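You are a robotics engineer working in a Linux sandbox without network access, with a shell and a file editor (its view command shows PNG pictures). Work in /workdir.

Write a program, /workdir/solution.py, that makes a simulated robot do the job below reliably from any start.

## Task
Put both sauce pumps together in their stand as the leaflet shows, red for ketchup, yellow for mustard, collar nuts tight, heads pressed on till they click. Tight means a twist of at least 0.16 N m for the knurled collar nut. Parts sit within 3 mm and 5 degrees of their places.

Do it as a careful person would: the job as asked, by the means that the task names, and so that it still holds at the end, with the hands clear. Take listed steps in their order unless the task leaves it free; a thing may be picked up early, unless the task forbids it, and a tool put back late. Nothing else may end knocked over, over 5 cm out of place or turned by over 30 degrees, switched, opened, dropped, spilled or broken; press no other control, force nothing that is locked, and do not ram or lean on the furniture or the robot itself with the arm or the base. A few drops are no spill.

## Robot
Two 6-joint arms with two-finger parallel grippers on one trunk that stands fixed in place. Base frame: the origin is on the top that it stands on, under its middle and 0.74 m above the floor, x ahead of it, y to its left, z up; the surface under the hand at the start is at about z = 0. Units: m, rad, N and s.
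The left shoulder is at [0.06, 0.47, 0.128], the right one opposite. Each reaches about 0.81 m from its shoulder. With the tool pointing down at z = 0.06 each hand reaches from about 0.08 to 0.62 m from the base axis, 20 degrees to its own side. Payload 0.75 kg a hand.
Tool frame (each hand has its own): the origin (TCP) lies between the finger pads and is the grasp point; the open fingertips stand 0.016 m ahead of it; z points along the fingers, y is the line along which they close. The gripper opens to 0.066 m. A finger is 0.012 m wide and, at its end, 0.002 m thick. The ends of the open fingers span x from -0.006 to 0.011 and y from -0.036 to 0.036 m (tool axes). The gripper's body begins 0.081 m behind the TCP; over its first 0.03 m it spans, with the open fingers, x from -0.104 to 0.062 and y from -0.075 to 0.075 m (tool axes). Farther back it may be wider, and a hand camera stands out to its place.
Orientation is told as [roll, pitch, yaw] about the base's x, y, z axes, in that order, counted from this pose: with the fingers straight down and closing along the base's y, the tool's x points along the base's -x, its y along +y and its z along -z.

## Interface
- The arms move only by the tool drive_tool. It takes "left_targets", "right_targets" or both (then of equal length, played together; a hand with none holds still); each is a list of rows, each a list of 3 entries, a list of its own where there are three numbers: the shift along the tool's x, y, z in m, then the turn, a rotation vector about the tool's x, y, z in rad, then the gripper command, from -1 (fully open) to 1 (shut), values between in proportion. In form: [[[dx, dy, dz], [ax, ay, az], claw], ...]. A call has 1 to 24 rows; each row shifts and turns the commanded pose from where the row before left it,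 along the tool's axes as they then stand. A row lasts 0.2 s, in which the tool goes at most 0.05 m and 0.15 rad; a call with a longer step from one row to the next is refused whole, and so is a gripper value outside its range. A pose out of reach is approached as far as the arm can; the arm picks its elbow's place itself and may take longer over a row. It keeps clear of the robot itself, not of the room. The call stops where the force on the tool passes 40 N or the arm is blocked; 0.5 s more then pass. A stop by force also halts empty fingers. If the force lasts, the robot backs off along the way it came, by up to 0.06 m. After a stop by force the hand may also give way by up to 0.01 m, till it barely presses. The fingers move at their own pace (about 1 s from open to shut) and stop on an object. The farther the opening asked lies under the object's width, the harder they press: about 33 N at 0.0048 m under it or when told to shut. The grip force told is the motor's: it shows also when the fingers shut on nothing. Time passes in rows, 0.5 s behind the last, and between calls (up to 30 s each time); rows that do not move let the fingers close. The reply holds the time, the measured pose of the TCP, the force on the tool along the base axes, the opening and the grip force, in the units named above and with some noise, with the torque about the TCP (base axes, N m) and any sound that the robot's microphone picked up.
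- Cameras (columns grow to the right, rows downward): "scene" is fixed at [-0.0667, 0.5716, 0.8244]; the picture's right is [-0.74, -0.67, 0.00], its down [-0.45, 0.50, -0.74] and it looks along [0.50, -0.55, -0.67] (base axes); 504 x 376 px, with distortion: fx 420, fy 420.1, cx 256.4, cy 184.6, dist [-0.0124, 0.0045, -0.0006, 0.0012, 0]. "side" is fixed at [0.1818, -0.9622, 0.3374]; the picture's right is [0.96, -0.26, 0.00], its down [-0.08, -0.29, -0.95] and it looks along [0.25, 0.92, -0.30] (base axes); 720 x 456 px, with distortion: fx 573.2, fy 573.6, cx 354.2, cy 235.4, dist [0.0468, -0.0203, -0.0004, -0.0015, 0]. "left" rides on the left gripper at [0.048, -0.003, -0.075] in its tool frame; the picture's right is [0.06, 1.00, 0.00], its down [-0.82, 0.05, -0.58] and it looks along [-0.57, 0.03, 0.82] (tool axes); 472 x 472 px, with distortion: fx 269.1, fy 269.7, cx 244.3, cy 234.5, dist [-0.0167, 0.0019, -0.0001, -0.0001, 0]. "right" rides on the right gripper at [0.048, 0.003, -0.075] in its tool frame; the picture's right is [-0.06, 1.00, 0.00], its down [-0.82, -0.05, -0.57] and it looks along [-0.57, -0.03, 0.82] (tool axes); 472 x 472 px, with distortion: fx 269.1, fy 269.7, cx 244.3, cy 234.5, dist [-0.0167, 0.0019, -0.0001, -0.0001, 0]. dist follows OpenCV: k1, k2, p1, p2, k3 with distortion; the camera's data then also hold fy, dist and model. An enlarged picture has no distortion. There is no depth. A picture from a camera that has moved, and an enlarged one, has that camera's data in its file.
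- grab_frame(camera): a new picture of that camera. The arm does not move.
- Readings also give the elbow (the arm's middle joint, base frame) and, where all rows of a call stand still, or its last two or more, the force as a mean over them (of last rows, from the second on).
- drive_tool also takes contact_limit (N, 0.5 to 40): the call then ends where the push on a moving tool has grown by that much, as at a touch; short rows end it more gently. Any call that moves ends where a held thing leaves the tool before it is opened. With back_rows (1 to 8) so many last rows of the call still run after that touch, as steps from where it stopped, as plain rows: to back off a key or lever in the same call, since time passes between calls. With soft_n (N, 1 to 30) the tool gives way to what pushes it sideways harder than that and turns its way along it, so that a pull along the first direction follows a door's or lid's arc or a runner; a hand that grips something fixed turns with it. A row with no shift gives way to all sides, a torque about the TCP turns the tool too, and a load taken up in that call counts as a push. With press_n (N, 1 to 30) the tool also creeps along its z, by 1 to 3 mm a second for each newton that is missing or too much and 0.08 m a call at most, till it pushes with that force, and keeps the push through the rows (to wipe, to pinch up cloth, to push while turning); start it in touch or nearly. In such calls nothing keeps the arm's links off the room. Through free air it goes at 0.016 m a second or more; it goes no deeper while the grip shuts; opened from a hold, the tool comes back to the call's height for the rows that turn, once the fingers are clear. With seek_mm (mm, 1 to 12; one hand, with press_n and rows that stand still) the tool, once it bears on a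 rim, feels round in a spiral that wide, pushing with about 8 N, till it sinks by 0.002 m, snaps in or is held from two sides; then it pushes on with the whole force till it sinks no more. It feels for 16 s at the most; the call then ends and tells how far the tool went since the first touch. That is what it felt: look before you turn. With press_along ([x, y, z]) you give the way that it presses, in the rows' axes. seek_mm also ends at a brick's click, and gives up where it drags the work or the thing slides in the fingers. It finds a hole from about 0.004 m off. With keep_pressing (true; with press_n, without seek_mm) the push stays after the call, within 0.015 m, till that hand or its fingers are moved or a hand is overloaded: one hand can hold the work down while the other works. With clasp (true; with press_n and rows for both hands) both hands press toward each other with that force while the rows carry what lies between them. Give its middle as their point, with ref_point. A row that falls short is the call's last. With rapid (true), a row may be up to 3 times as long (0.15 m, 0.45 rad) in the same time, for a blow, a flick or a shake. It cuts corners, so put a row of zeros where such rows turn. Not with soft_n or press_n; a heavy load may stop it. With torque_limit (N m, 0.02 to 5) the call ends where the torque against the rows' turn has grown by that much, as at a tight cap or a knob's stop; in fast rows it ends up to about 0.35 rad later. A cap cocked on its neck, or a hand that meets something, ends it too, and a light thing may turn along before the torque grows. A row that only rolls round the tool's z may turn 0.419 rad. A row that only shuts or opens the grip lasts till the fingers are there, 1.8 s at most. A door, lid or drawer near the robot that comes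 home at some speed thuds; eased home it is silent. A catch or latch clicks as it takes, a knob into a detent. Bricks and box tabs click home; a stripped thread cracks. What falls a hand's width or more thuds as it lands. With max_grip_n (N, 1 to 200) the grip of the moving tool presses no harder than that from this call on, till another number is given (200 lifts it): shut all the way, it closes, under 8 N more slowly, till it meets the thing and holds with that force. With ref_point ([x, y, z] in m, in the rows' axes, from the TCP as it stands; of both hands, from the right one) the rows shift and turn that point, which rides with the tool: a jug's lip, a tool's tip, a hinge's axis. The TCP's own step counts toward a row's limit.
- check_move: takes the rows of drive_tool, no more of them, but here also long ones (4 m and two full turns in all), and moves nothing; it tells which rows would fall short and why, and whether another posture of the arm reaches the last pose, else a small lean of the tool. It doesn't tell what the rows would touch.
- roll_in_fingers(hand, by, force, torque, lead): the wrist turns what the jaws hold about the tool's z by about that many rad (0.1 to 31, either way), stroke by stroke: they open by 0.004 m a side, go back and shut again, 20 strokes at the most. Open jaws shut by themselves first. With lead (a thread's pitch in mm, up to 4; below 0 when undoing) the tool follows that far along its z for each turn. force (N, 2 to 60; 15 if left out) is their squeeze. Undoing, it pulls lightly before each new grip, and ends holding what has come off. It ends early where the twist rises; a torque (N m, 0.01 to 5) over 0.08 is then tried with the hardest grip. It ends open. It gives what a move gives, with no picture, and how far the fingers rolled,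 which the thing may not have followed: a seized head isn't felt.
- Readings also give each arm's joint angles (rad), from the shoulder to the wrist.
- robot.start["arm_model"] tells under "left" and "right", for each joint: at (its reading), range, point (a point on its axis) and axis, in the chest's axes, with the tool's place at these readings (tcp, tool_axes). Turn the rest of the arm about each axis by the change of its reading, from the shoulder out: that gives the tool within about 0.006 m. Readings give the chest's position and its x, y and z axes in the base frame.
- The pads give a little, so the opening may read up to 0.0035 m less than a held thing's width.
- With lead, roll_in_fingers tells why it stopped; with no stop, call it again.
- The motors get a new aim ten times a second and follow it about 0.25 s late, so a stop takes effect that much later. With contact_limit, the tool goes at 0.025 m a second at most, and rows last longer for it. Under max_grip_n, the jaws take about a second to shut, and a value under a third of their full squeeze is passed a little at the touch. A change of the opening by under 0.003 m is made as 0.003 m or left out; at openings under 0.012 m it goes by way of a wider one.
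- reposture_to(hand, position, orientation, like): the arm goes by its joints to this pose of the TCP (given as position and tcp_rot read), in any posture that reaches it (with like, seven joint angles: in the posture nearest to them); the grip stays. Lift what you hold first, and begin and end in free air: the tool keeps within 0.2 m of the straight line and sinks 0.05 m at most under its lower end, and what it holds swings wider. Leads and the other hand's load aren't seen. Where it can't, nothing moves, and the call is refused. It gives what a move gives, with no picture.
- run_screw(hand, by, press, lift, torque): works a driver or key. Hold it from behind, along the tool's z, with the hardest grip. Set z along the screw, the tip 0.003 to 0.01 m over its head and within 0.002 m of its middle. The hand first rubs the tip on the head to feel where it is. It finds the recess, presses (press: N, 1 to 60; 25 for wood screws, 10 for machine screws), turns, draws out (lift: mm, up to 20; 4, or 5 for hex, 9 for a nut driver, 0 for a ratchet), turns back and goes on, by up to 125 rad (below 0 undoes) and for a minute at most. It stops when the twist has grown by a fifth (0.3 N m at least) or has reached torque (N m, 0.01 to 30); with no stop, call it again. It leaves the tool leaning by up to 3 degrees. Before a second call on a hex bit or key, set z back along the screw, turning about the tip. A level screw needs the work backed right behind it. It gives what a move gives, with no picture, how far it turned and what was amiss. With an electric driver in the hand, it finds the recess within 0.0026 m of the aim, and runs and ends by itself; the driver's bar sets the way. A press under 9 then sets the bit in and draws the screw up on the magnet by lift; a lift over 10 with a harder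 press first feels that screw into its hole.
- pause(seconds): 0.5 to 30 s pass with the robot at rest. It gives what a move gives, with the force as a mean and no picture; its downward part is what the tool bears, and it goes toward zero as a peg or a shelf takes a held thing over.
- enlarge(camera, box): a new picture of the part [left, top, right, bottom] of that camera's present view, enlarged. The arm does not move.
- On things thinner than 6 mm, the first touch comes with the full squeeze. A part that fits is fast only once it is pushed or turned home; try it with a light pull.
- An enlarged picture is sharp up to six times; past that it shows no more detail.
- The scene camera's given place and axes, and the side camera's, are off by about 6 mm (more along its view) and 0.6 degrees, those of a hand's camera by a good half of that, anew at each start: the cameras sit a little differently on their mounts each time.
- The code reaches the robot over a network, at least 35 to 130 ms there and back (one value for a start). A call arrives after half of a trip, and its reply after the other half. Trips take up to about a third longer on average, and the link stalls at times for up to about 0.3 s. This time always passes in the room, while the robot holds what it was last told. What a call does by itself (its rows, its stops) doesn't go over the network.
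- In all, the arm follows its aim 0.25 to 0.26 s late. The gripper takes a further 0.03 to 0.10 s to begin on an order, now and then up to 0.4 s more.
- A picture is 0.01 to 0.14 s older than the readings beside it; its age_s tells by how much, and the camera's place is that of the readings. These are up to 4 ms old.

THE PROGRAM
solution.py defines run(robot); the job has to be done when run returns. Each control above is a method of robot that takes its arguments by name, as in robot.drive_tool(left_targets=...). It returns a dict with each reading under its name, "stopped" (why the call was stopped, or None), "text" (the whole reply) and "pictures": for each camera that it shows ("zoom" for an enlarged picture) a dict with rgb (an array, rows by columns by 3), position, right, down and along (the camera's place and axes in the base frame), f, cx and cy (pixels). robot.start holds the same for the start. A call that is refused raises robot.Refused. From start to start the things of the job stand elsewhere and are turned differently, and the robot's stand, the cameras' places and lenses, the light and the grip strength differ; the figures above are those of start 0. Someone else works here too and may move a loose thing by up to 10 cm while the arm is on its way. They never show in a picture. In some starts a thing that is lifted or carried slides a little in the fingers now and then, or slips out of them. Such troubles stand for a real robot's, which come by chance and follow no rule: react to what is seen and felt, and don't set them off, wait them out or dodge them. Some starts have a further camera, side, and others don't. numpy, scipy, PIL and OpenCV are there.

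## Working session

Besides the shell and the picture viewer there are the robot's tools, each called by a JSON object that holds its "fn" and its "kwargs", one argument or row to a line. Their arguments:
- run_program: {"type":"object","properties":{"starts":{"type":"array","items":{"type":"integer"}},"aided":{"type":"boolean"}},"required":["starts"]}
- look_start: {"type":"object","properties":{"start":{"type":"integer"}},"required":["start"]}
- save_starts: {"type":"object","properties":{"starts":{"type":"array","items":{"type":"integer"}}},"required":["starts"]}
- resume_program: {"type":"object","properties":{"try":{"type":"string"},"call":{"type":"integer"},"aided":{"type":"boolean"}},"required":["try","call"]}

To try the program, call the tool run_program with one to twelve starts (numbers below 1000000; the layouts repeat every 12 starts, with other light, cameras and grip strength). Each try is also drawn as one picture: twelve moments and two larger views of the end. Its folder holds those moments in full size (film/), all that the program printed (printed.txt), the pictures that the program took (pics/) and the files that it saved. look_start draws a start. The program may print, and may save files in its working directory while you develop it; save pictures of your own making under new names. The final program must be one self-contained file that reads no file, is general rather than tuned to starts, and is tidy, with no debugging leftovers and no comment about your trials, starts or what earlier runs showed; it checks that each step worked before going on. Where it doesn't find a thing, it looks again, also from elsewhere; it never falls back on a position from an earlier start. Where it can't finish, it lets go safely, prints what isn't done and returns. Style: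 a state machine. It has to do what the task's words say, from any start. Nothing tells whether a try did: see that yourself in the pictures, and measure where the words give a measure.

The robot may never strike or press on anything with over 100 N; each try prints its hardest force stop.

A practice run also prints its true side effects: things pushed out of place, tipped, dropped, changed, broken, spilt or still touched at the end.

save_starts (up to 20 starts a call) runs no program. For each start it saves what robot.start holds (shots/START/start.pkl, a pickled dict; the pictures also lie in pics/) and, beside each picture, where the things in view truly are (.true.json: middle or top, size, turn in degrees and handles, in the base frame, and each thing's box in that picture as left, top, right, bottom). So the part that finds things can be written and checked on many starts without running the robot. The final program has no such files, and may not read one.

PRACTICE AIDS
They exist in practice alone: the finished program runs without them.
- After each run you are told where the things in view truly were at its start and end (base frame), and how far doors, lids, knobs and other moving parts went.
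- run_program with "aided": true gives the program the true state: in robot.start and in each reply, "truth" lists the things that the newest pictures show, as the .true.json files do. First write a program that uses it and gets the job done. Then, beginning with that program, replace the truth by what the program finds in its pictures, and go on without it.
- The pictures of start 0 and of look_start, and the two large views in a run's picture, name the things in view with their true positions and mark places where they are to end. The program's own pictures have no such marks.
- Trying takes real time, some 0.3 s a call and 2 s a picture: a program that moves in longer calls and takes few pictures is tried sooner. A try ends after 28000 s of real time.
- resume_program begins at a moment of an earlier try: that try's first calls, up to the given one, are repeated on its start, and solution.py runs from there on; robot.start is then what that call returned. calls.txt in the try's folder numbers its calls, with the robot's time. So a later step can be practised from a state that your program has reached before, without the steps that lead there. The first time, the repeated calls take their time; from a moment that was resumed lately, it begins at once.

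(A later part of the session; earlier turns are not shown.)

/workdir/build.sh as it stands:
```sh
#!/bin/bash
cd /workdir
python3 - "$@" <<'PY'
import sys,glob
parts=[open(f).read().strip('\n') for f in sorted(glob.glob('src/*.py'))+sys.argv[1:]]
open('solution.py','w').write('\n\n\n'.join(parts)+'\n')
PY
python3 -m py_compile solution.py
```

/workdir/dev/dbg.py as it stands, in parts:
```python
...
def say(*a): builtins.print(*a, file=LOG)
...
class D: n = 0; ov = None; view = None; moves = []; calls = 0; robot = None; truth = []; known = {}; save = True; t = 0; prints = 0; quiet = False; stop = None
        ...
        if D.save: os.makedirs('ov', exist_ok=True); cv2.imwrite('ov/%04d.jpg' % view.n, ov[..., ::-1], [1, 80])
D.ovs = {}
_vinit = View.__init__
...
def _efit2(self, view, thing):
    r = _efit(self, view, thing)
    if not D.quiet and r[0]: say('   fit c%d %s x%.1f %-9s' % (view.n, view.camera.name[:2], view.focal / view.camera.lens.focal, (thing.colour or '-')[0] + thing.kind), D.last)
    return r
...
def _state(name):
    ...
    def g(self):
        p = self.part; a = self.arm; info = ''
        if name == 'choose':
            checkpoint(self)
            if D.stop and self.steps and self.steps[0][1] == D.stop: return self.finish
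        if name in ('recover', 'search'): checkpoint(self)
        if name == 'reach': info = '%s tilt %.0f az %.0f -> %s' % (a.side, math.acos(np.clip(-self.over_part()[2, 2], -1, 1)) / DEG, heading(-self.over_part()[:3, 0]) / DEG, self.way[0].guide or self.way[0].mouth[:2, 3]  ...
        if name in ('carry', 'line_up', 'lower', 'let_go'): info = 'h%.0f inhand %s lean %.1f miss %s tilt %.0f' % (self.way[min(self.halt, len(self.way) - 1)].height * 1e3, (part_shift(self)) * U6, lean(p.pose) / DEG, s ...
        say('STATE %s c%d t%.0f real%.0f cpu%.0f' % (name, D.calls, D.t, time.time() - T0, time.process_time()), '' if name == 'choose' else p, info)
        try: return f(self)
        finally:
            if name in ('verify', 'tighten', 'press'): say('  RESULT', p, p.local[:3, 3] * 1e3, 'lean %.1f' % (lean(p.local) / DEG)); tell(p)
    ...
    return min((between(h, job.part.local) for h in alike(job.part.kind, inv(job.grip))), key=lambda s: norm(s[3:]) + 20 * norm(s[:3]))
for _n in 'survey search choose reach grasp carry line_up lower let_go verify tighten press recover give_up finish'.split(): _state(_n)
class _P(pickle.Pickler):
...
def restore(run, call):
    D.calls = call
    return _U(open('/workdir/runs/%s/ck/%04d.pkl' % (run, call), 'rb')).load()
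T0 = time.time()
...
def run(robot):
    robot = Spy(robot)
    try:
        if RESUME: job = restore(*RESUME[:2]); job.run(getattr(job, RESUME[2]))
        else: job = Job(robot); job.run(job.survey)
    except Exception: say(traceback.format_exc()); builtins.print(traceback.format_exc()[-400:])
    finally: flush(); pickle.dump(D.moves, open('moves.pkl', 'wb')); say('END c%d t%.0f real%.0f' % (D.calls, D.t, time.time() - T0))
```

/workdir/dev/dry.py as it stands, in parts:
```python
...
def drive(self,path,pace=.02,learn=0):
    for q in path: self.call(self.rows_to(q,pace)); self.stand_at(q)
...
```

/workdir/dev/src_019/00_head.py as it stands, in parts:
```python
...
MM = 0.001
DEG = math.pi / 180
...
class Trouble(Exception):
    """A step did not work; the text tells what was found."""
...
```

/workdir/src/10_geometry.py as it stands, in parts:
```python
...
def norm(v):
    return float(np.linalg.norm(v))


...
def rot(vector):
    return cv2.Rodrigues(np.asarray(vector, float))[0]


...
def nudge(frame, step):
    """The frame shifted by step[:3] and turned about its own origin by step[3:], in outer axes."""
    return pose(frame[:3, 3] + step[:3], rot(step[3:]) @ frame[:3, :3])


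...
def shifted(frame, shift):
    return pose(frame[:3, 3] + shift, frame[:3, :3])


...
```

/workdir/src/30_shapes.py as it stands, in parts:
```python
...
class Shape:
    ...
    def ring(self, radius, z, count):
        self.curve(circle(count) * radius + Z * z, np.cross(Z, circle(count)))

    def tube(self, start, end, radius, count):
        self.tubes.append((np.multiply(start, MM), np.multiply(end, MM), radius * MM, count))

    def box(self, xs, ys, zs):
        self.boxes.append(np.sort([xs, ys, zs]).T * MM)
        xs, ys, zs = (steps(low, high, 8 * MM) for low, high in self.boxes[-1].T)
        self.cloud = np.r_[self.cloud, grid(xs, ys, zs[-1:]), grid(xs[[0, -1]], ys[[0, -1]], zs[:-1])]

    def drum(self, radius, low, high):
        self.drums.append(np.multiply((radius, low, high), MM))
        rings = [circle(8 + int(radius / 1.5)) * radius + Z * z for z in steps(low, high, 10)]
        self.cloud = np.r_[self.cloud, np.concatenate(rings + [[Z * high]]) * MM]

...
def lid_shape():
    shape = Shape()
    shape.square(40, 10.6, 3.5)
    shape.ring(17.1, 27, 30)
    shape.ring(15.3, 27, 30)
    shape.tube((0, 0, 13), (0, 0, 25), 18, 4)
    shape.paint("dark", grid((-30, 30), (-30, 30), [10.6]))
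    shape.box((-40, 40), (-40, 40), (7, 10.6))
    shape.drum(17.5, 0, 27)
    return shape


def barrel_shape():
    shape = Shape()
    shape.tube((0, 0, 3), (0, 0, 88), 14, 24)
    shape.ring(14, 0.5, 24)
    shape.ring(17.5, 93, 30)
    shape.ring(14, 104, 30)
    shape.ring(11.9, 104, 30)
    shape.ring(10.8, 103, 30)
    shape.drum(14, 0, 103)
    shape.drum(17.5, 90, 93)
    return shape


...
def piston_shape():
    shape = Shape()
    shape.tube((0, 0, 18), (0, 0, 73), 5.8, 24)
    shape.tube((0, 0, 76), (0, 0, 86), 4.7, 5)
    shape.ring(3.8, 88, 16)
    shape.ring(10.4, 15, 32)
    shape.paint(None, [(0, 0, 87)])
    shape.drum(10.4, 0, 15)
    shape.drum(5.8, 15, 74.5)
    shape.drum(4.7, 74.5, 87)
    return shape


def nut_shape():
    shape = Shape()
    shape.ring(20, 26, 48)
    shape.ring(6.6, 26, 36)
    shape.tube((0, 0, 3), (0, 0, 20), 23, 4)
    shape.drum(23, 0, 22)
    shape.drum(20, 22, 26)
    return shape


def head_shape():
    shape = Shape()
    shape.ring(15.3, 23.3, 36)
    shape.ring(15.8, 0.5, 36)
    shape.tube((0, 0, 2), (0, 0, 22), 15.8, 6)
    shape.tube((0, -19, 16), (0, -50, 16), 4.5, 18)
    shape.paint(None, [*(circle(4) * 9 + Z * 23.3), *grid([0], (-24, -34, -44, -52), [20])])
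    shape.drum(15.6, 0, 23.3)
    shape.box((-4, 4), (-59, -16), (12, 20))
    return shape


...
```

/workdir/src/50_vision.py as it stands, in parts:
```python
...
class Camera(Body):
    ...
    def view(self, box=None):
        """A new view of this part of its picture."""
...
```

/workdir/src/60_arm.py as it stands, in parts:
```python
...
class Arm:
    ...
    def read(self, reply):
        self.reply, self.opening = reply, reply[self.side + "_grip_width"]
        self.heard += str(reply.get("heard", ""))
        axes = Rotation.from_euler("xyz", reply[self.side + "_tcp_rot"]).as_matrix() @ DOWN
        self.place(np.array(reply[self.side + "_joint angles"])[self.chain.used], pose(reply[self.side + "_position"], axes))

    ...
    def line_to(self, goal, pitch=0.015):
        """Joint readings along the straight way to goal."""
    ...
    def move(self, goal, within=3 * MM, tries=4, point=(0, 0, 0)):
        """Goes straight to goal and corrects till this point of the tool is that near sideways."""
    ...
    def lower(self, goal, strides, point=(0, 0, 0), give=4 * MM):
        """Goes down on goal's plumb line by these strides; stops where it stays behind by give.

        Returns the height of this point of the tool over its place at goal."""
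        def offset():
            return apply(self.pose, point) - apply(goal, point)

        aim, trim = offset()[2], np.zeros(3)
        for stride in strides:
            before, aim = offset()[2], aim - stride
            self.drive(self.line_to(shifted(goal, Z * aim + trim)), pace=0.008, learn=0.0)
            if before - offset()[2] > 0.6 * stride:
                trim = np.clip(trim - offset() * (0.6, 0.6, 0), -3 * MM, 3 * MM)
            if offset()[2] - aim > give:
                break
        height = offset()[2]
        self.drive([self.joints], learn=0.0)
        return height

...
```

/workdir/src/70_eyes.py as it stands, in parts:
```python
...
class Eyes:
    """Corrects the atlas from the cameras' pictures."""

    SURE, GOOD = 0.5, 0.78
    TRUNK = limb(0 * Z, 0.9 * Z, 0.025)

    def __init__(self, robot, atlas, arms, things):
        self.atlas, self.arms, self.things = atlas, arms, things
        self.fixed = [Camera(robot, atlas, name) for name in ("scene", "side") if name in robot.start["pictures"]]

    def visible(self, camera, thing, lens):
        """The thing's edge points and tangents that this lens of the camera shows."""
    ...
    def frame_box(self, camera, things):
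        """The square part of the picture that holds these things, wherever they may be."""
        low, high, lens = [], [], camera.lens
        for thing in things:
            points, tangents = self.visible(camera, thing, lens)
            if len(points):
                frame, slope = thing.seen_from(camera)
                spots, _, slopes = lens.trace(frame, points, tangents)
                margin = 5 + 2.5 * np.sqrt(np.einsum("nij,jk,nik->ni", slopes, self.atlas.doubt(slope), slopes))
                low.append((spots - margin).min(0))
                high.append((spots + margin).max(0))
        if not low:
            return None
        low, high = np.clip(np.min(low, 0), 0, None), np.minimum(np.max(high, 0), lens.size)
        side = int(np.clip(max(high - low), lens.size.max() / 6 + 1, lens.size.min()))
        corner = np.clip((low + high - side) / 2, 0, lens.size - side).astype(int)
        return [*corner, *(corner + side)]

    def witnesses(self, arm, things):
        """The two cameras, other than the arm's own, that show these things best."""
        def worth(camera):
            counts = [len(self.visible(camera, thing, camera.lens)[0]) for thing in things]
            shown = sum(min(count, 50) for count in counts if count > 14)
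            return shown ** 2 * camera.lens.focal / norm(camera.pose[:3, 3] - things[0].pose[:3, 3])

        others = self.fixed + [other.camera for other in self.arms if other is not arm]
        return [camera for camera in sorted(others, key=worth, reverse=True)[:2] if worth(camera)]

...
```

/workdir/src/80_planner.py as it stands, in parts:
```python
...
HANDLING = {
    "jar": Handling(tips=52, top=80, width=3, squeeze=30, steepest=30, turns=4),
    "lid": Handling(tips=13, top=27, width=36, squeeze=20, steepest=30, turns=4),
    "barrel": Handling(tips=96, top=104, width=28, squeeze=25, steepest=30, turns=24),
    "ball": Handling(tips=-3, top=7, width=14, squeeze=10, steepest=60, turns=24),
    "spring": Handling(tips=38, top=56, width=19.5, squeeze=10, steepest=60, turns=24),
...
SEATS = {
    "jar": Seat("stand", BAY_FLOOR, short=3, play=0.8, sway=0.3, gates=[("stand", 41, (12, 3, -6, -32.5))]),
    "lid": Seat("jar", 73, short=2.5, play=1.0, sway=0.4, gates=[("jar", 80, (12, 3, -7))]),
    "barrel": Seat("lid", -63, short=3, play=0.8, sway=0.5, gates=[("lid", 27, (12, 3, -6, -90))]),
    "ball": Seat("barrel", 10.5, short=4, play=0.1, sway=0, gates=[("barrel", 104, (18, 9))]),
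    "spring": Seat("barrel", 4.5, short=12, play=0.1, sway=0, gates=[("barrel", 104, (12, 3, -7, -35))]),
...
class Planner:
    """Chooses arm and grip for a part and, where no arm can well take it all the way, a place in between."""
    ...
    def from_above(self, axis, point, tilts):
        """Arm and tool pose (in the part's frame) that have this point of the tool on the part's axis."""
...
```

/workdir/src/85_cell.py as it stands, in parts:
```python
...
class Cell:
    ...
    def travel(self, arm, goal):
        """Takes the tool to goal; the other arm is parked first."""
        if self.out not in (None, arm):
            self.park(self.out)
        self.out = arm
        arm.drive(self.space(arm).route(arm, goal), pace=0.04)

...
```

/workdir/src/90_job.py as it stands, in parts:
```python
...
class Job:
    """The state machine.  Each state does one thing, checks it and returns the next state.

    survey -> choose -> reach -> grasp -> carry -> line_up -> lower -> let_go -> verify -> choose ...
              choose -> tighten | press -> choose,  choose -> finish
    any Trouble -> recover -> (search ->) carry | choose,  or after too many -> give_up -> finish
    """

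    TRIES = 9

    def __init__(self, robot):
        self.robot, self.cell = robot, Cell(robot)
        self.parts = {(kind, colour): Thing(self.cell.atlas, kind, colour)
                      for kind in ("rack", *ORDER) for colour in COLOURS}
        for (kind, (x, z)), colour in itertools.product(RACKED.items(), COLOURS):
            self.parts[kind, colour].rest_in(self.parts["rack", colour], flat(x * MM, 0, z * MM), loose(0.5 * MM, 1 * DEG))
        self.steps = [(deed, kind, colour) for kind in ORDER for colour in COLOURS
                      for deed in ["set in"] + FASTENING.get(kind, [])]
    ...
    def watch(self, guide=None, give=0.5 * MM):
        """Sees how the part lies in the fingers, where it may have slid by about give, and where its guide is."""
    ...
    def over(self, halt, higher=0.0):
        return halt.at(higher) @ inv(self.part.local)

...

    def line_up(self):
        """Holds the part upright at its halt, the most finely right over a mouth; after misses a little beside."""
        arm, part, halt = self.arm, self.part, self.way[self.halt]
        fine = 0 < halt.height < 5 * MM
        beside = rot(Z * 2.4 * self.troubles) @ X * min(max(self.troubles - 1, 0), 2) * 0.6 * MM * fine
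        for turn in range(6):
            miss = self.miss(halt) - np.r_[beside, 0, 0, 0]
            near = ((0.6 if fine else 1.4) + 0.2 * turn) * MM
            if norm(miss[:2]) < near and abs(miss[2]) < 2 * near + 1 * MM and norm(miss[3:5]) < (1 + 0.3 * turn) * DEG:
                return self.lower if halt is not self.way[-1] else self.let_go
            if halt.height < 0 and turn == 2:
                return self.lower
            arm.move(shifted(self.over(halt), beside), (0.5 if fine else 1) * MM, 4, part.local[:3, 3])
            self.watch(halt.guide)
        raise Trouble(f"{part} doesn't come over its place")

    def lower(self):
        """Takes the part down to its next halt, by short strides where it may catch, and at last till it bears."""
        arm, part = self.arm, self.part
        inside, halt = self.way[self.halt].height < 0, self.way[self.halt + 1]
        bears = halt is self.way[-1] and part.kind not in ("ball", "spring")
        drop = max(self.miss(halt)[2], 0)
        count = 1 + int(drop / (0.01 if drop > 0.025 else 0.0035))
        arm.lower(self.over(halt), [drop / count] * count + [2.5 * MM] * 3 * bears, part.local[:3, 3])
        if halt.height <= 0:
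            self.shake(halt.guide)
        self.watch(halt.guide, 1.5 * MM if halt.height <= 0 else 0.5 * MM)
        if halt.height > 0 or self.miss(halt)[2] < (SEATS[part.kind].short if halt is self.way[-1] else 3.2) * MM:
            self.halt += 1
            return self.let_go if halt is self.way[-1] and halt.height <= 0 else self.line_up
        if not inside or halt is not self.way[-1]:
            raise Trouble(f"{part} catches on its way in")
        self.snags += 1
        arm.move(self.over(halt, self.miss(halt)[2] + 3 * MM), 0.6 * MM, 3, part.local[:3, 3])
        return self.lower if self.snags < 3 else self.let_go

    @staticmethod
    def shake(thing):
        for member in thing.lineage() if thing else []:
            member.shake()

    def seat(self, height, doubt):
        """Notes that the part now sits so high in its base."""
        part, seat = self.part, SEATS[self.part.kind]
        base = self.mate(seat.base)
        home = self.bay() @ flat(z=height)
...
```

```bash
cd /workdir && cat > dev/ed.py <<'E'
def sub(f, a, b, n=1):
    f = '/workdir/' + f; s = open(f).read(); assert s.count(a) >= 1, (f, a); open(f, 'w').write(s.replace(a, b) if n == 0 else s.replace(a, b, n))
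def cut(f, a, b, new):
    f = '/workdir/' + f; s = open(f).read(); i = s.index(a); j = s.index(b, i); open(f, 'w').write(s[:i] + new + s[j:])
G, K, S, A, V, R, E, F, P, C, J, Dg = ['src/%s.py' % n for n in '10_geometry 20_kinematics 30_shapes 40_atlas 50_vision 60_arm 70_eyes 75_finder 80_planner 85_cell 90_job'.split()] + ['dev/dbg.py']
E
python3 - <<'EOF'
exec(open('/workdir/dev/ed.py').read())
sub(E, 'SURE, GOOD = 0.5, 0.78', 'SURE, GOOD = 0.5, 0.73')
cut(E, '        side = int(np.clip(', '    def witnesses', '''        size = np.ceil(lens.size * np.clip(max((high - low) / lens.size), 1 / 6, 1))
        corner = np.clip((low + high - size) / 2, 0, lens.size - size).astype(int)
        return [*corner, *(corner + size)]

''')
sub(E, '"""The square part of the picture', '"""The part of the picture')
sub(S, '''    shape.square(40, 10.6, 3.5)
''', '''    shape.square(40, 10.6, 3.5)
    shape.square(40, 7, 7)
''')
sub(S, '''    shape.drum(17.5, 0, 27)
''', '''    shape.box((-33, 33), (-33, 33), (0, 7))
    shape.drum(17.5, 7, 27)
''')
sub(S, '''    shape.ring(17.5, 93, 30)
''', '''    shape.ring(17.5, 90, 16)
    shape.ring(17.5, 93, 30)
    shape.tube((0, 0, 95), (0, 0, 103), 14, 3)
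''')
sub(S, '''    shape.ring(10.4, 15, 32)
''', '''    shape.ring(10.4, 15, 32)
    shape.ring(10.4, 0.3, 32)
    shape.tube((0, 0, 1), (0, 0, 14), 10.4, 6)
''')
sub(S, '''    shape.tube((0, 0, 3), (0, 0, 20), 23, 4)
''', '''    shape.ring(22.7, 0.3, 36)
    shape.tube((0, 0, 3), (0, 0, 20), 23, 6)
''')
sub(S, 'shape.box((-4, 4), (-59, -16), (12, 20))', 'shape.box((-3.3, 3.3), (-59, -16), (12.7, 19.3))')

cut(R, '        aim, trim = offset()[2], np.zeros(3)', '        height = offset()[2]', '''        aim, trim, forces = offset()[2], np.zeros(3), []
        for stride in strides:
            before, aim = offset()[2], aim - stride
            self.drive(self.line_to(shifted(goal, Z * aim + trim)), pace=0.008, learn=0.0)
            forces.append(self.reply[self.side + "_force"][2])
            if before - offset()[2] > 0.6 * stride:
                trim = np.clip(trim - offset() * (0.6, 0.6, 0), -3 * MM, 3 * MM)
            if offset()[2] - aim > (give / 2 if forces[-1] > max(forces[0], 2) + 4 else give):
                break
''')
cut(J, '    def line_up(self):', '    @staticmethod\n    def shake', '''    def line_up(self):
        """Holds the part upright at its halt, the most finely right over a mouth; after many misses a little beside."""
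        arm, part, halt = self.arm, self.part, self.way[self.halt]
        fine, misses = 0 < halt.height < 5 * MM, self.snags + self.SNAGS * self.troubles
        beside = rot(Z * 2.4 * misses) @ X * 0.8 * MM * (fine and misses > 2 and misses % 4 > 0)
        for turn in range(7):
            miss = self.miss(halt) - np.r_[beside, 0, 0, 0]
            near = ((0.6 if fine else 1.4) + 0.15 * turn) * MM
            upright = part.kind == "ball" or norm(miss[3:5]) < (1 + 0.25 * turn) * DEG
            square = HANDLING[part.kind].turns > 4 or abs(miss[5]) < (0.7 + 0.15 * turn) * DEG
            if norm(miss[:2]) < near and abs(miss[2]) < 2 * near + 1 * MM and upright and square or halt.height < 0 and turn == 2:
                return self.let_go if halt is self.way[-1] else self.lower
            arm.move(shifted(self.over(halt), beside), (0.5 if fine else 1) * MM, 4, part.local[:3, 3])
            self.watch(halt.guide)
        raise Trouble(f"{part} doesn't come over its place")

    def lower(self):
        """Takes the part down to its next halt, by short strides where it may catch, and at last till it bears."""
        arm, part, (last, halt) = self.arm, self.part, self.way[self.halt:self.halt + 2]
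        final, touches = halt is self.way[-1], halt.height <= 0
        drop = max(self.miss(halt)[2], 0)
        count = 1 + int(drop / (0.0035 if touches and drop < 0.025 else 0.01))
        bears = final and part.kind not in ("ball", "spring")
        arm.lower(self.over(halt), [drop / count] * count + [2 * MM] * 4 * bears, part.local[:3, 3])
        self.shake(halt.guide if touches else None)
        self.watch(halt.guide, (1.5 if touches else 0.5) * MM)
        if not touches or self.miss(halt)[2] < (SEATS[part.kind].short if final else 3.2) * MM:
            self.halt += 1
            return self.let_go if final and touches else self.line_up
        return self.back_off

    def back_off(self):
        """Lifts the part off what it has caught on.  One that is well in and still sticks is left to sink by itself."""
        arm, last = self.arm, self.way[self.halt]
        self.snags += 1
        if last.height < 0 and self.snags % 3 == 0:
            return self.let_go
        if self.snags > self.SNAGS and last.height > 0:
            raise Trouble(f"{self.part} catches on its way in")
        if last.height < 0:
            arm.move(self.over(last, self.miss(last)[2] + 3 * MM), 0.6 * MM, 3, self.part.local[:3, 3])
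            return self.lower
        arm.move(shifted(arm.pose, Z * max(2 * MM - self.miss(last)[2], 3 * MM)), 2 * MM, 1)
        self.shake(last.guide)
        self.watch(last.guide, 1 * MM)
        return self.line_up

''')
sub(J, 'arm, part, (last, halt) = self.arm, self.part, self.way[self.halt:self.halt + 2]', 'arm, part, halt = self.arm, self.part, self.way[self.halt + 1]')
sub(J, '            self.halt += 1\n', '            self.halt, self.snags = self.halt + 1, self.snags * (not touches)\n')
sub(J, '    TRIES = 9\n', '    TRIES, SNAGS = 9, 4\n')
sub(Dg, "line_up lower let_go verify", "line_up lower back_off let_go verify")
sub(Dg, "('carry', 'line_up', 'lower', 'let_go')", "('carry', 'line_up', 'back_off', 'let_go')")
sub(Dg, "    if not D.quiet and r[0]: say(", "    if not D.quiet and r[0]: D.fits.append((view.n, thing.kind, nudge(r[0].frame, r[0].step), r[0].quality, r[0].points, view.camera.name, thing.parent is not None and not isinstance(thing.parent, Thing)))\n    if not D.quiet and r[0]: say(")
sub(Dg, "D.ovs = {}", "D.ovs = {}; D.fits = []")
sub(Dg, "pickle.dump(D.moves, open('moves.pkl', 'wb'));", "pickle.dump(D.moves, open('moves.pkl', 'wb')); pickle.dump(D.fits, open('fits.pkl', 'wb'));")
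EOF
cat > dev/x1.py <<'E'
_vf = Job.verify
def _vf2(self):
    part = self.part; r = _vf(self)
    if part.kind in ('ball', 'spring') and part.firm and part.colour == 'yellow':
        barrel = self.parts['barrel', part.colour]
        arm, grip = Planner(self.cell, barrel).from_above(Z * 0.21, np.array([0.048, 0, -0.075]), [0])
        self.cell.travel(arm, barrel.pose @ grip)
        arm.camera.view(self.cell.eyes.frame_box(arm.camera, [barrel])); say('PEER c%d' % D.calls)
    return r
Job.verify = _vf2
E
./build.sh dev/dbg.py dev/x1.py; python3 dev/dry.py 5 | cut -c1-300
```

```text
both pumps are put together
5 cpu 38 rows 1556 rjar:R0 yjar:R0 rlid:R0 ylid:R0 rbar:L0>[18 -2] rbar:R0 ybar:R0 rbal:R40 ybal:R0 rspr:L40 yspr:R0 rpis:R40 ypis:R0 rnut:R30 (R0) ynut:R0 (R0) rhea:R0 (R0) yhea:R0 (R0)
   witnesses {'si+sc': 59, 'le+sc': 1, 'si+le': 23, 'NONE:barrel': 1, 'NONE:ball': 2, 'si+ri': 5, 'NONE:spring': 2, 'sc+le': 2} [array([-0.6, -0.2,  1.6,  0.4,  2. , -1.9]), array([-0.6, -0.2,  1.6,  0.4,  2. , -2. ])]
```

{"fn": "run_program", "kwargs": {
  "starts": [6,7,8,9,10,11],
  "aided": true
}}

```text
start 6: the program ran to its end; ended at 1370 s after 1080 calls; force stops 0; side effects: none; picture: runs/021_start6/film.png
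truly, at the start (base frame, m): pump stand middle [0.271, -0.207, 0.021], turned -93.0 degrees; sauce jar middle [0.332, 0.027, 0.04], turned -85.0 degrees; jar lid middle [0.129, -0.099, 0.014], turned -99.0 degrees; pump barrel middle [0.456, 0.084, 0.057], turned -101.0 degrees; valve ball middle [0.43, -0.053, 0.022], turned -101.0 degrees; pump spring middle [0.447, 0.035, 0.033], turned -101.0 degrees; red piston middle [0.438, -0.01, 0.049], turned -101.0 degrees; sauce jar middle [0.334, -0.407, 0.04], turned -93.0 degrees; jar lid middle [0.225, -0.39, 0.014], turned -101.0 degrees; pump barrel middle [0.427, -0.4, 0.057], turned -87.0 degrees; valve ball middle [0.419, -0.26, 0.022], turned -87.0 degrees; pump spring middle [0.424, -0.35, 0.033], turned -87.0 degrees; yellow piston middle [0.421, -0.304, 0.049], turned -87.0 degrees; knurled collar nut middle [0.338, 0.131, 0.013], turned -79.0 degrees; red pump head middle [0.219, 0.095, 0.012], turned -93.0 degrees; knurled collar nut middle [0.433, -0.509, 0.013], turned -92.0 degrees
truly, at the end (base frame, m): pump stand middle [0.271, -0.207, 0.021], turned -93.0 degrees; sauce jar middle [0.282, -0.152, 0.049], turned -93.0 degrees; jar lid middle [0.281, -0.152, 0.096], turned -93.0 degrees; pump barrel middle [0.375, -0.244, 0.016], turned -25.0 degrees; valve ball middle [0.47, 0.024, 0.007], turned -162.0 degrees; pump spring middle [0.367, -0.26, 0.014], turned -23.0 degrees; red piston middle [0.257, 0.009, 0.044], turned -61.0 degrees; sauce jar middle [0.279, -0.263, 0.049], turned -93.0 degrees; jar lid middle [0.279, -0.262, 0.096], turned -93.0 degrees; pump barrel middle [0.28, -0.261, 0.071], turned -31.0 degrees; valve ball middle [0.28, -0.261, 0.029], turned 105.0 degrees; pump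 spring middle [0.28, -0.262, 0.051], turned -155.0 degrees; yellow piston middle [0.42, -0.305, 0.049], turned -87.0 degrees; knurled collar nut middle [0.338, 0.131, 0.013], turned -79.0 degrees; red pump head middle [0.219, 0.095, 0.012], turned -93.0 degrees; knurled collar nut middle [0.433, -0.509, 0.013], turned -92.0 degrees
trouble: the red pump's piston is not where it was
trouble: the red pump's barrel is not where it was
trouble: the red pump's piston doesn't sit right
trouble: the red pump's barrel is not where it was
trouble: the red pump's barrel is not where it was
trouble: the red pump's barrel is not where it was
trouble: the red pump's barrel is not where it was
not done: set in red piston, set in yellow piston, set in red nut, tighten red nut, set in yellow nut, tighten

start 7: the program ran to its end; ended at 1685 s after 1440 calls; force stops 0; side effects: none; picture: runs/021_start7/film.png
truly, at the start (base frame, m): pump stand middle [0.279, -0.183, 0.021], turned -85.0 degrees; sauce jar middle [0.35, -0.005, 0.04], turned -93.0 degrees; jar lid middle [0.133, -0.029, 0.014], turned -105.0 degrees; pump barrel middle [0.449, 0.073, 0.057], turned -97.0 degrees; valve ball middle [0.431, -0.065, 0.022], turned -97.0 degrees; pump spring middle [0.443, 0.024, 0.033], turned -97.0 degrees; red piston middle [0.437, -0.022, 0.049], turned -97.0 degrees; sauce jar middle [0.337, -0.391, 0.04], turned -56.0 degrees; jar lid middle [0.205, -0.387, 0.014], turned -54.0 degrees; pump barrel middle [0.458, -0.417, 0.057], turned -91.0 degrees; valve ball middle [0.461, -0.277, 0.022], turned -91.0 degrees; pump spring middle [0.459, -0.367, 0.033], turned -91.0 degrees; yellow piston middle [0.46, -0.321, 0.049], turned -91.0 degrees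; knurled collar nut middle [0.326, 0.123, 0.013], turned -109.0 degrees; red pump head middle [0.11, 0.065, 0.012], turned -86.0 degrees; knurled collar nut middle [0.459, -0.518, 0.013], turned -74.0 degrees
truly, at the end (base frame, m): pump stand middle [0.279, -0.183, 0.021], turned -85.0 degrees; sauce jar middle [0.283, -0.127, 0.049], turned -85.0 degrees; jar lid middle [0.282, -0.128, 0.096], turned -85.0 degrees; pump barrel middle [0.282, -0.128, 0.071], turned -113.0 degrees; pump spring middle [0.282, -0.128, 0.051], turned -116.0 degrees; red piston middle [0.282, -0.128, 0.123], turned -82.0 degrees; sauce jar middle [0.292, -0.237, 0.049], turned -85.0 degrees; jar lid middle [0.293, -0.236, 0.096], turned 5.0 degrees; pump barrel middle [0.111, 0.014, 0.016], turned 52.0 degrees; valve ball middle [0.079, 0.04, 0.012], turned -170.0 degrees; pump spring middle [0.095, 0.026, 0.014], turned -62.0 degrees; yellow piston middle [0.153, -0.02, 0.022], turned 43.0 degrees; knurled collar nut middle [0.326, 0.123, 0.013], turned -109.0 degrees; red pump head middle [0.11, 0.065, 0.012], turned -86.0 degrees; knurled collar nut middle [0.459, -0.518, 0.013], turned -74.0 degrees; yellow pump head middle [0.293, -0.544, 0.012], turned -102.0 degrees
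trouble: the yellow pump's lid catches on its way in
trouble: the yellow pump's lid catches on its way in
trouble: the yellow pump's lid catches on its way in
trouble: the yellow pump's piston doesn't sit right
trouble: the yellow pump's barrel is not where it was
trouble: the yellow pump's barrel is not where it was
trouble: the yellow pump's barrel is not where it was
not done: set in yellow piston, set in red nut, tighten red nut, set in yellow nut, tighten yellow nut, set in

start 8: the program ran to its end; ended at 1672 s after 1300 calls; force stops 0; side effects: none; picture: runs/021_start8/film.png
truly, at the start (base frame, m): pump stand middle [0.399, -0.15, 0.021], turned -87.0 degrees; sauce jar middle [0.378, 0.024, 0.04], turned -86.0 degrees; jar lid middle [0.259, 0.036, 0.014], turned -100.0 degrees; pump barrel middle [0.464, 0.16, 0.057], turned -84.0 degrees; valve ball middle [0.478, 0.02, 0.022], turned -84.0 degrees; pump spring middle [0.469, 0.11, 0.033], turned -84.0 degrees; red piston middle [0.473, 0.064, 0.049], turned -84.0 degrees; sauce jar middle [0.365, -0.372, 0.04], turned -88.0 degrees; jar lid middle [0.241, -0.252, 0.014], turned -56.0 degrees; pump barrel middle [0.499, -0.443, 0.057], turned -81.0 degrees; valve ball middle [0.476, -0.305, 0.022], turned -81.0 degrees; pump spring middle [0.49, -0.394, 0.033], turned -81.0 degrees; yellow piston middle [0.483, -0.348, 0.049], turned -81.0 degrees; knurled collar nut middle [0.362, 0.143, 0.013], turned -91.0 degrees; red pump head middle [0.228, 0.179, 0.012], turned -115.0 degrees; knurled collar nut middle [0.378, -0.509, 0.013], turned -98.0 degrees
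truly, at the end (base frame, m): pump stand middle [0.399, -0.15, 0.021], turned -87.0 degrees; sauce jar middle [0.406, -0.092, 0.049], turned -87.0 degrees; jar lid middle [0.407, -0.092, 0.096], turned -87.0 degrees; pump barrel middle [0.407, -0.091, 0.071], turned -146.0 degrees; valve ball middle [0.407, -0.091, 0.029], turned -84.0 degrees; pump spring middle [0.407, -0.091, 0.051], turned -97.0 degrees; red piston middle [0.407, -0.091, 0.123], turned -87.0 degrees; sauce jar middle [0.411, -0.204, 0.049], turned -87.0 degrees; jar lid middle [0.319, -0.195, 0.02], turned -85.0 degrees; pump barrel middle [0.214, -0.014, 0.015], turned -12.0 degrees; valve ball middle [0.227, 0.025, 0.012], turned -142.0 degrees; pump spring middle [0.22, 0.005, 0.014], turned 161.0 degrees; yellow piston middle [0.191, -0.09, 0.014], turned -23.0 degrees; knurled collar nut middle [0.362, 0.143, 0.013], turned -91.0 degrees; red pump head middle [0.228, 0.179, 0.012], turned -115.0 degrees; knurled collar nut middle [0.378, -0.509, 0.013], turned -98.0 degrees
trouble: the yellow pump's piston doesn't sit right
trouble: the yellow pump's barrel is not where it was
trouble: the yellow pump's barrel is not where it was
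trouble: the yellow pump's barrel is not where it was
trouble: the yellow pump's barrel is not where it was
trouble: the yellow pump's barrel is not where it was
trouble: the yellow pump's barrel is not where it was
not done: set in yellow piston, set in red nut, tighten red nut, set in yellow nut, tighten yellow nut, set in

start 9: the program ran to its end; ended at 1687 s after 1300 calls; force stops 0; side effects: none; picture: runs/021_start9/film.png
truly, at the start (base frame, m): pump stand middle [0.357, -0.211, 0.021], turned -112.0 degrees; sauce jar middle [0.364, 0.002, 0.04], turned -91.0 degrees; jar lid middle [0.16, -0.117, 0.014], turned -98.0 degrees; pump barrel middle [0.468, 0.158, 0.057], turned -95.0 degrees; valve ball middle [0.457, 0.019, 0.022], turned -95.0 degrees; pump spring middle [0.464, 0.109, 0.033], turned -95.0 degrees; red piston middle [0.461, 0.063, 0.049], turned -95.0 degrees; sauce jar middle [0.373, -0.407, 0.04], turned -94.0 degrees; jar lid middle [0.149, -0.267, 0.014], turned -120.0 degrees; pump barrel middle [0.465, -0.52, 0.057], turned -86.0 degrees; valve ball middle [0.456, -0.38, 0.022], turned -86.0 degrees; pump spring middle [0.462, -0.47, 0.033], turned -86.0 degrees; yellow piston middle [0.459, -0.424, 0.049], turned -86.0 degrees; knurled collar nut middle [0.37, 0.142, 0.013], turned -53.0 degrees; red pump head middle [0.224, 0.065, 0.012], turned -80.0 degrees; knurled collar nut middle [0.34, -0.492, 0.013], turned -76.0 degrees
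truly, at the end (base frame, m): pump stand middle [0.357, -0.211, 0.021], turned -112.0 degrees; sauce jar middle [0.387, -0.162, 0.049], turned -22.0 degrees; jar lid middle [0.386, -0.161, 0.096], turned -112.0 degrees; pump barrel middle [0.386, -0.16, 0.071], turned -158.0 degrees; valve ball middle [0.386, -0.16, 0.029], turned -106.0 degrees; pump spring middle [0.386, -0.159, 0.051], turned -103.0 degrees; red piston middle [0.387, -0.16, 0.123], turned -125.0 degrees; sauce jar middle [0.344, -0.267, 0.049], turned -22.0 degrees; jar lid middle [0.343, -0.267, 0.096], turned -112.0 degrees; pump barrel middle [0.335, -0.008, 0.015], turned 77.0 degrees; valve ball middle [0.375, -0.018, 0.012], turned -155.0 degrees; pump spring middle [0.354, -0.012, 0.014], turned -117.0 degrees; yellow piston middle [0.283, 0.006, 0.013], turned 70.0 degrees; knurled collar nut middle [0.37, 0.142, 0.013], turned -53.0 degrees; red pump head middle [0.224, 0.065, 0.012], turned -80.0 degrees; knurled collar nut middle [0.34, -0.492, 0.013], turned -76.0 degrees
trouble: the red pump's piston doesn't sit right
trouble: the red pump's barrel is not where it was
trouble: the yellow pump's piston doesn't sit right
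trouble: the yellow pump's barrel is not where it was
trouble: the yellow pump's barrel is not where it was
trouble: the yellow pump's barrel is not where it was
trouble: the yellow pump's barrel is not where it was
not done: set in yellow piston, set in red nut, tighten red nut, set in yellow nut, tighten yellow nut, set in

start 10: the program ran to its end; ended at 2021 s after 1500 calls; force stops 0; side effects: none; picture: runs/021_start10/film.png
truly, at the start (base frame, m): pump stand middle [0.279, -0.186, 0.021], turned -76.0 degrees; sauce jar middle [0.37, 0.027, 0.04], turned -95.0 degrees; jar lid middle [0.153, 0.017, 0.014], turned -94.0 degrees; pump barrel middle [0.479, 0.054, 0.057], turned -94.0 degrees; valve ball middle [0.469, -0.086, 0.022], turned -94.0 degrees; pump spring middle [0.475, 0.004, 0.033], turned -94.0 degrees; red piston middle [0.472, -0.042, 0.049], turned -94.0 degrees; sauce jar middle [0.316, -0.377, 0.04], turned -82.0 degrees; jar lid middle [0.206, -0.411, 0.014], turned -75.0 degrees; pump barrel middle [0.511, -0.477, 0.057], turned -71.0 degrees; valve ball middle [0.464, -0.345, 0.022], turned -71.0 degrees; pump spring middle [0.494, -0.43, 0.033], turned -71.0 degrees; yellow piston middle [0.479, -0.386, 0.049], turned -71.0 degrees; knurled collar nut middle [0.336, 0.116, 0.013], turned -68.0 degrees; red pump head middle [0.247, 0.107, 0.012], turned -83.0 degrees; knurled collar nut middle [0.371, -0.488, 0.013], turned -108.0 degrees
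truly, at the end (base frame, m): pump stand middle [0.279, -0.186, 0.021], turned -76.0 degrees; sauce jar middle [0.275, -0.13, 0.049], turned -77.0 degrees; jar lid middle [0.275, -0.13, 0.096], turned -76.0 degrees; pump barrel middle [0.274, -0.129, 0.071], turned -117.0 degrees; valve ball middle [0.274, -0.129, 0.029], turned -19.0 degrees; pump spring middle [0.275, -0.128, 0.051], turned -117.0 degrees; red piston middle [0.275, -0.129, 0.123], turned -74.0 degrees; sauce jar middle [0.302, -0.238, 0.049], turned -77.0 degrees; jar lid middle [0.302, -0.238, 0.096], turned -76.0 degrees; pump barrel middle [0.302, -0.238, 0.071], turned -46.0 degrees; valve ball middle [0.302, -0.238, 0.029], turned -117.0 degrees; pump spring middle [0.302, -0.238, 0.051], turned 56.0 degrees; yellow piston middle [0.302, -0.238, 0.123], turned -46.0 degrees; knurled collar nut middle [0.275, -0.13, 0.114], turned -126.0 degrees; red pump head middle [0.247, 0.107, 0.012], turned -83.0 degrees; knurled collar nut middle [0.302, -0.238, 0.114], turned -61.0 degrees
trouble: the red pump's jar is not where it was
trouble: the red pump's jar is not where it was
trouble: the red pump's jar is not where it was
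trouble: the red pump's nut doesn't sit right
trouble: the red pump's nut doesn't sit right
trouble: the red pump's head is not where it was
trouble: the red pump's head is not where it was
not done: set in red head, press on red head, set in yellow head, press on yellow head

start 11: the program ran to its end; ended at 1597 s after 1453 calls; force stops 0; side effects: none; picture: runs/021_start11/film.png
truly, at the start (base frame, m): pump stand middle [0.347, -0.139, 0.021], turned -87.0 degrees; sauce jar middle [0.482, -0.051, 0.04], turned -88.0 degrees; jar lid middle [0.24, 0.043, 0.014], turned -99.0 degrees; pump barrel middle [0.477, 0.198, 0.057], turned -92.0 degrees; valve ball middle [0.473, 0.058, 0.022], turned -92.0 degrees; pump spring middle [0.475, 0.148, 0.033], turned -92.0 degrees; red piston middle [0.474, 0.102, 0.049], turned -92.0 degrees; sauce jar middle [0.402, -0.315, 0.04], turned -81.0 degrees; jar lid middle [0.135, -0.294, 0.014], turned -71.0 degrees; pump barrel middle [0.492, -0.352, 0.057], turned -96.0 degrees; valve ball middle [0.506, -0.212, 0.022], turned -96.0 degrees; pump spring middle [0.497, -0.302, 0.033], turned -96.0 degrees; yellow piston middle [0.501, -0.256, 0.049], turned -96.0 degrees; knurled collar nut middle [0.397, 0.124, 0.013], turned -102.0 degrees; red pump head middle [0.172, 0.137, 0.012], turned -104.0 degrees; knurled collar nut middle [0.368, -0.466, 0.013], turned -96.0 degrees
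truly, at the end (base frame, m): pump stand middle [0.347, -0.139, 0.021], turned -87.0 degrees; sauce jar middle [0.354, -0.083, 0.049], turned -87.0 degrees; jar lid middle [0.355, -0.084, 0.096], turned -87.0 degrees; pump barrel middle [0.356, -0.084, 0.071], turned -102.0 degrees; valve ball middle [0.356, -0.084, 0.029], turned 31.0 degrees; pump spring middle [0.356, -0.084, 0.051], turned -76.0 degrees; red piston middle [0.356, -0.084, 0.123], turned 17.0 degrees; sauce jar middle [0.36, -0.194, 0.049], turned -87.0 degrees; jar lid middle [0.361, -0.193, 0.096], turned -87.0 degrees; pump barrel middle [0.361, -0.193, 0.071], turned -68.0 degrees; pump spring middle [0.362, -0.193, 0.051], turned -141.0 degrees; yellow piston middle [0.361, -0.192, 0.123], turned -85.0 degrees; knurled collar nut middle [0.397, 0.124, 0.013], turned -102.0 degrees; red pump head middle [0.172, 0.137, 0.012], turned -104.0 degrees; knurled collar nut middle [0.368, -0.466, 0.013], turned -96.0 degrees; yellow pump head middle [0.26, -0.374, 0.012], turned -90.0 degrees
trouble: the red pump's piston is not where it was
trouble: the red pump's barrel is not where it was
trouble: the red pump's piston is not where it was
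trouble: the red pump's barrel is not where it was
trouble: the red pump's piston is not where it was
trouble: the red pump's piston is not where it was
trouble: the red pump's barrel is not where it was
not done: set in yellow piston, set in red nut, tighten red nut, set in yellow nut, tighten yellow nut, set in
```

```bash
cd /workdir; for i in 6 7 8 9 10 11; do echo "== $i $(tail -1 runs/021_start$i/log.txt)"; grep -E "^STATE (reach|back_off|let_go).*piston|RESULT.*piston|PRINT trouble.*(piston|barrel)" runs/021_start$i/log.txt | head -9 | sed -E "s/ t[0-9]+ real[0-9]+ cpu[0-9]+//; s/the //g; s/ pump's//g; s/ +/ /g; s/STATE //" | cut -c1-140; done
```

```text
== 6 END c1080 t1370 real2934
reach c601 red piston right tilt 20 az 45 -> red barrel
back_off c640 red piston h-6 inhand [ 4.3 0.3 -2.2 -0.3 3.9 0.2] lean 2.1 miss [ 0.1 0.1 -4.8] tilt 22
back_off c648 red piston h-6 inhand [ 7.1 0.4 -3.6 -0.4 6.6 0.2] lean 1.7 miss [ 0.3 0.1 -6.1] tilt 25
back_off c656 red piston h-6 inhand [ 9.6 0.5 -5.1 -0.4 9.1 0.3] lean 1.6 miss [ 0.5 -0.1 -6.8] tilt 27
let_go c656 red piston h-6 inhand [ 9.6 0.5 -5.1 -0.4 9.1 0.3] lean 1.6 miss [ 0.5 -0.1 -6.8] tilt 27
 RESULT red piston [ 0. 0. 60.5] lean 0.0
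PRINT trouble: red piston is not where it was
reach c669 red piston right tilt 3 az 55 -> red barrel
PRINT trouble: red barrel is not where it was
== 7 END c1440 t1685 real3843
reach c877 red piston right tilt 20 az 53 -> red barrel
let_go c924 red piston h-44 inhand [ 0.7 0. -2.1 -0. 1.3 0.1] lean 0.6 miss [ 0. 0.1 -0.6] tilt 21
 RESULT red piston [-0. -0.1 60.1] lean 0.3
reach c929 yellow piston right tilt 0 az 43 -> yellow barrel
back_off c1001 yellow piston h-6 inhand [ 1.2 0.3 0.5 -0.3 1.7 0.5] lean 0.9 miss [ 0.4 -0. -11.6] tilt 1
back_off c1007 yellow piston h-6 inhand [ 3.2 0.6 0.1 -0.5 3.3 0.4] lean 0.4 miss [ 0.4 0. -11.5] tilt 3
back_off c1014 yellow piston h-6 inhand [ 6.2 0.5 -0.3 -0.4 6.1 0. ] lean 1.8 miss [ 0.2 0.1 -12.8] tilt 4
let_go c1014 yellow piston h-6 inhand [ 6.2 0.5 -0.3 -0.4 6.1 0. ] lean 1.8 miss [ 0.2 0.1 -12.8] tilt 4
 RESULT yellow piston [ 0.7 -0.4 70.7] lean 1.6
== 8 END c1300 t1672 real3733
reach c740 red piston right tilt 40 az 51 -> red barrel
let_go c796 red piston h-44 inhand [-0.6 0.2 -0.3 0.6 0.5 1. ] lean 0.4 miss [ 0.4 1.2 -0.4] tilt 41
 RESULT red piston [-0.1 0. 60.1] lean 0.3
reach c801 yellow piston right tilt 0 az 24 -> yellow barrel
back_off c862 yellow piston h-6 inhand [ 0.2 0. -1.2 0. 2. -0.1] lean 1.2 miss [ -0.1 0.1 -11.4] tilt 1
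back_off c870 yellow piston h-6 inhand [ 2.9 0.1 -1.7 -0. 4.4 0. ] lean 1.5 miss [ -0.2 0.1 -11.3] tilt 3
back_off c878 yellow piston h-6 inhand [ 5.3 0. -2. -0. 6.6 -0. ] lean 1.5 miss [ -0.3 0.1 -11.7] tilt 5
let_go c878 yellow piston h-6 inhand [ 5.3 0. -2. -0. 6.6 -0. ] lean 1.5 miss [ -0.3 0.1 -11.7] tilt 5
 RESULT yellow piston [-0.1 -0.4 86. ] lean 1.3
== 9 END c1300 t1687 real3744
reach c644 red piston right tilt 30 az 55 -> red barrel
back_off c691 red piston h-6 inhand [ 4.3 0. -1.4 -0.7 3.2 -1.2] lean 1.2 miss [ 0.2 0.4 -1.3] tilt 32
back_off c699 red piston h-6 inhand [ 6.3 -0.2 -2.9 -0.7 5.3 -1.3] lean 0.9 miss [ 0.2 0.5 -1.6] tilt 34
back_off c707 red piston h-6 inhand [ 9.1 -0.1 -5. -0.8 8.2 -1.2] lean 1.3 miss [ 0.2 0.5 -1.9] tilt 37
let_go c707 red piston h-6 inhand [ 9.1 -0.1 -5. -0.8 8.2 -1.2] lean 1.3 miss [ 0.2 0.5 -1.9] tilt 37
 RESULT red piston [ 3.8 5.1 68. ] lean 14.9
PRINT trouble: red piston doesn't sit right
reach c715 red piston right tilt 15 az 23 -> red barrel
PRINT trouble: red barrel is not where it was
== 10 END c1500 t2021 real3579
reach c739 red piston right tilt 20 az 56 -> red barrel
let_go c796 red piston h-44 inhand [-0.2 -0.2 -1.6 0.3 1.8 0.2] lean 1.2 miss [1. 0.4 0.1] tilt 21
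 RESULT red piston [-0.1 -0.1 60.2] lean 0.3
reach c801 yellow piston right tilt 0 az 18 -> yellow barrel
let_go c862 yellow piston h-44 inhand [ 0. -0.6 -0.2 0.6 1. 0.1] lean 1.0 miss [-0.3 -0. -0.5] tilt 1
 RESULT yellow piston [-0.3 -0.5 60.3] lean 0.1
reach c867 red nut right tilt 30 az 45 -> red piston
reach c948 red nut right tilt 2 az 73 -> red piston
reach c1037 red nut right tilt 8 az 59 -> red piston
== 11 END c1453 t1597 real2866
reach c658 red piston left tilt 30 az -46 -> red barrel
back_off c720 red piston h-6 inhand [-2.1 0.5 -1.3 -0.5 0.8 -0.1] lean 0.8 miss [0.1 0.5 1. ] tilt 30
back_off c728 red piston h-6 inhand [-1.9 0.6 -1.6 -0.6 1. -0. ] lean 0.6 miss [0.1 0.4 1. ] tilt 32
back_off c735 red piston h-6 inhand [ 0.7 0.6 -3.3 -0.6 3.7 0.1] lean 1.8 miss [0.1 0.4 0.8] tilt 32
let_go c735 red piston h-6 inhand [ 0.7 0.6 -3.3 -0.6 3.7 0.1] lean 1.8 miss [0.1 0.4 0.8] tilt 32
 RESULT red piston [ 0. 0. 60.5] lean 0.0
PRINT trouble: red piston is not where it was
reach c766 red piston right tilt 10 az 47 -> red barrel
PRINT trouble: red barrel is not where it was
```

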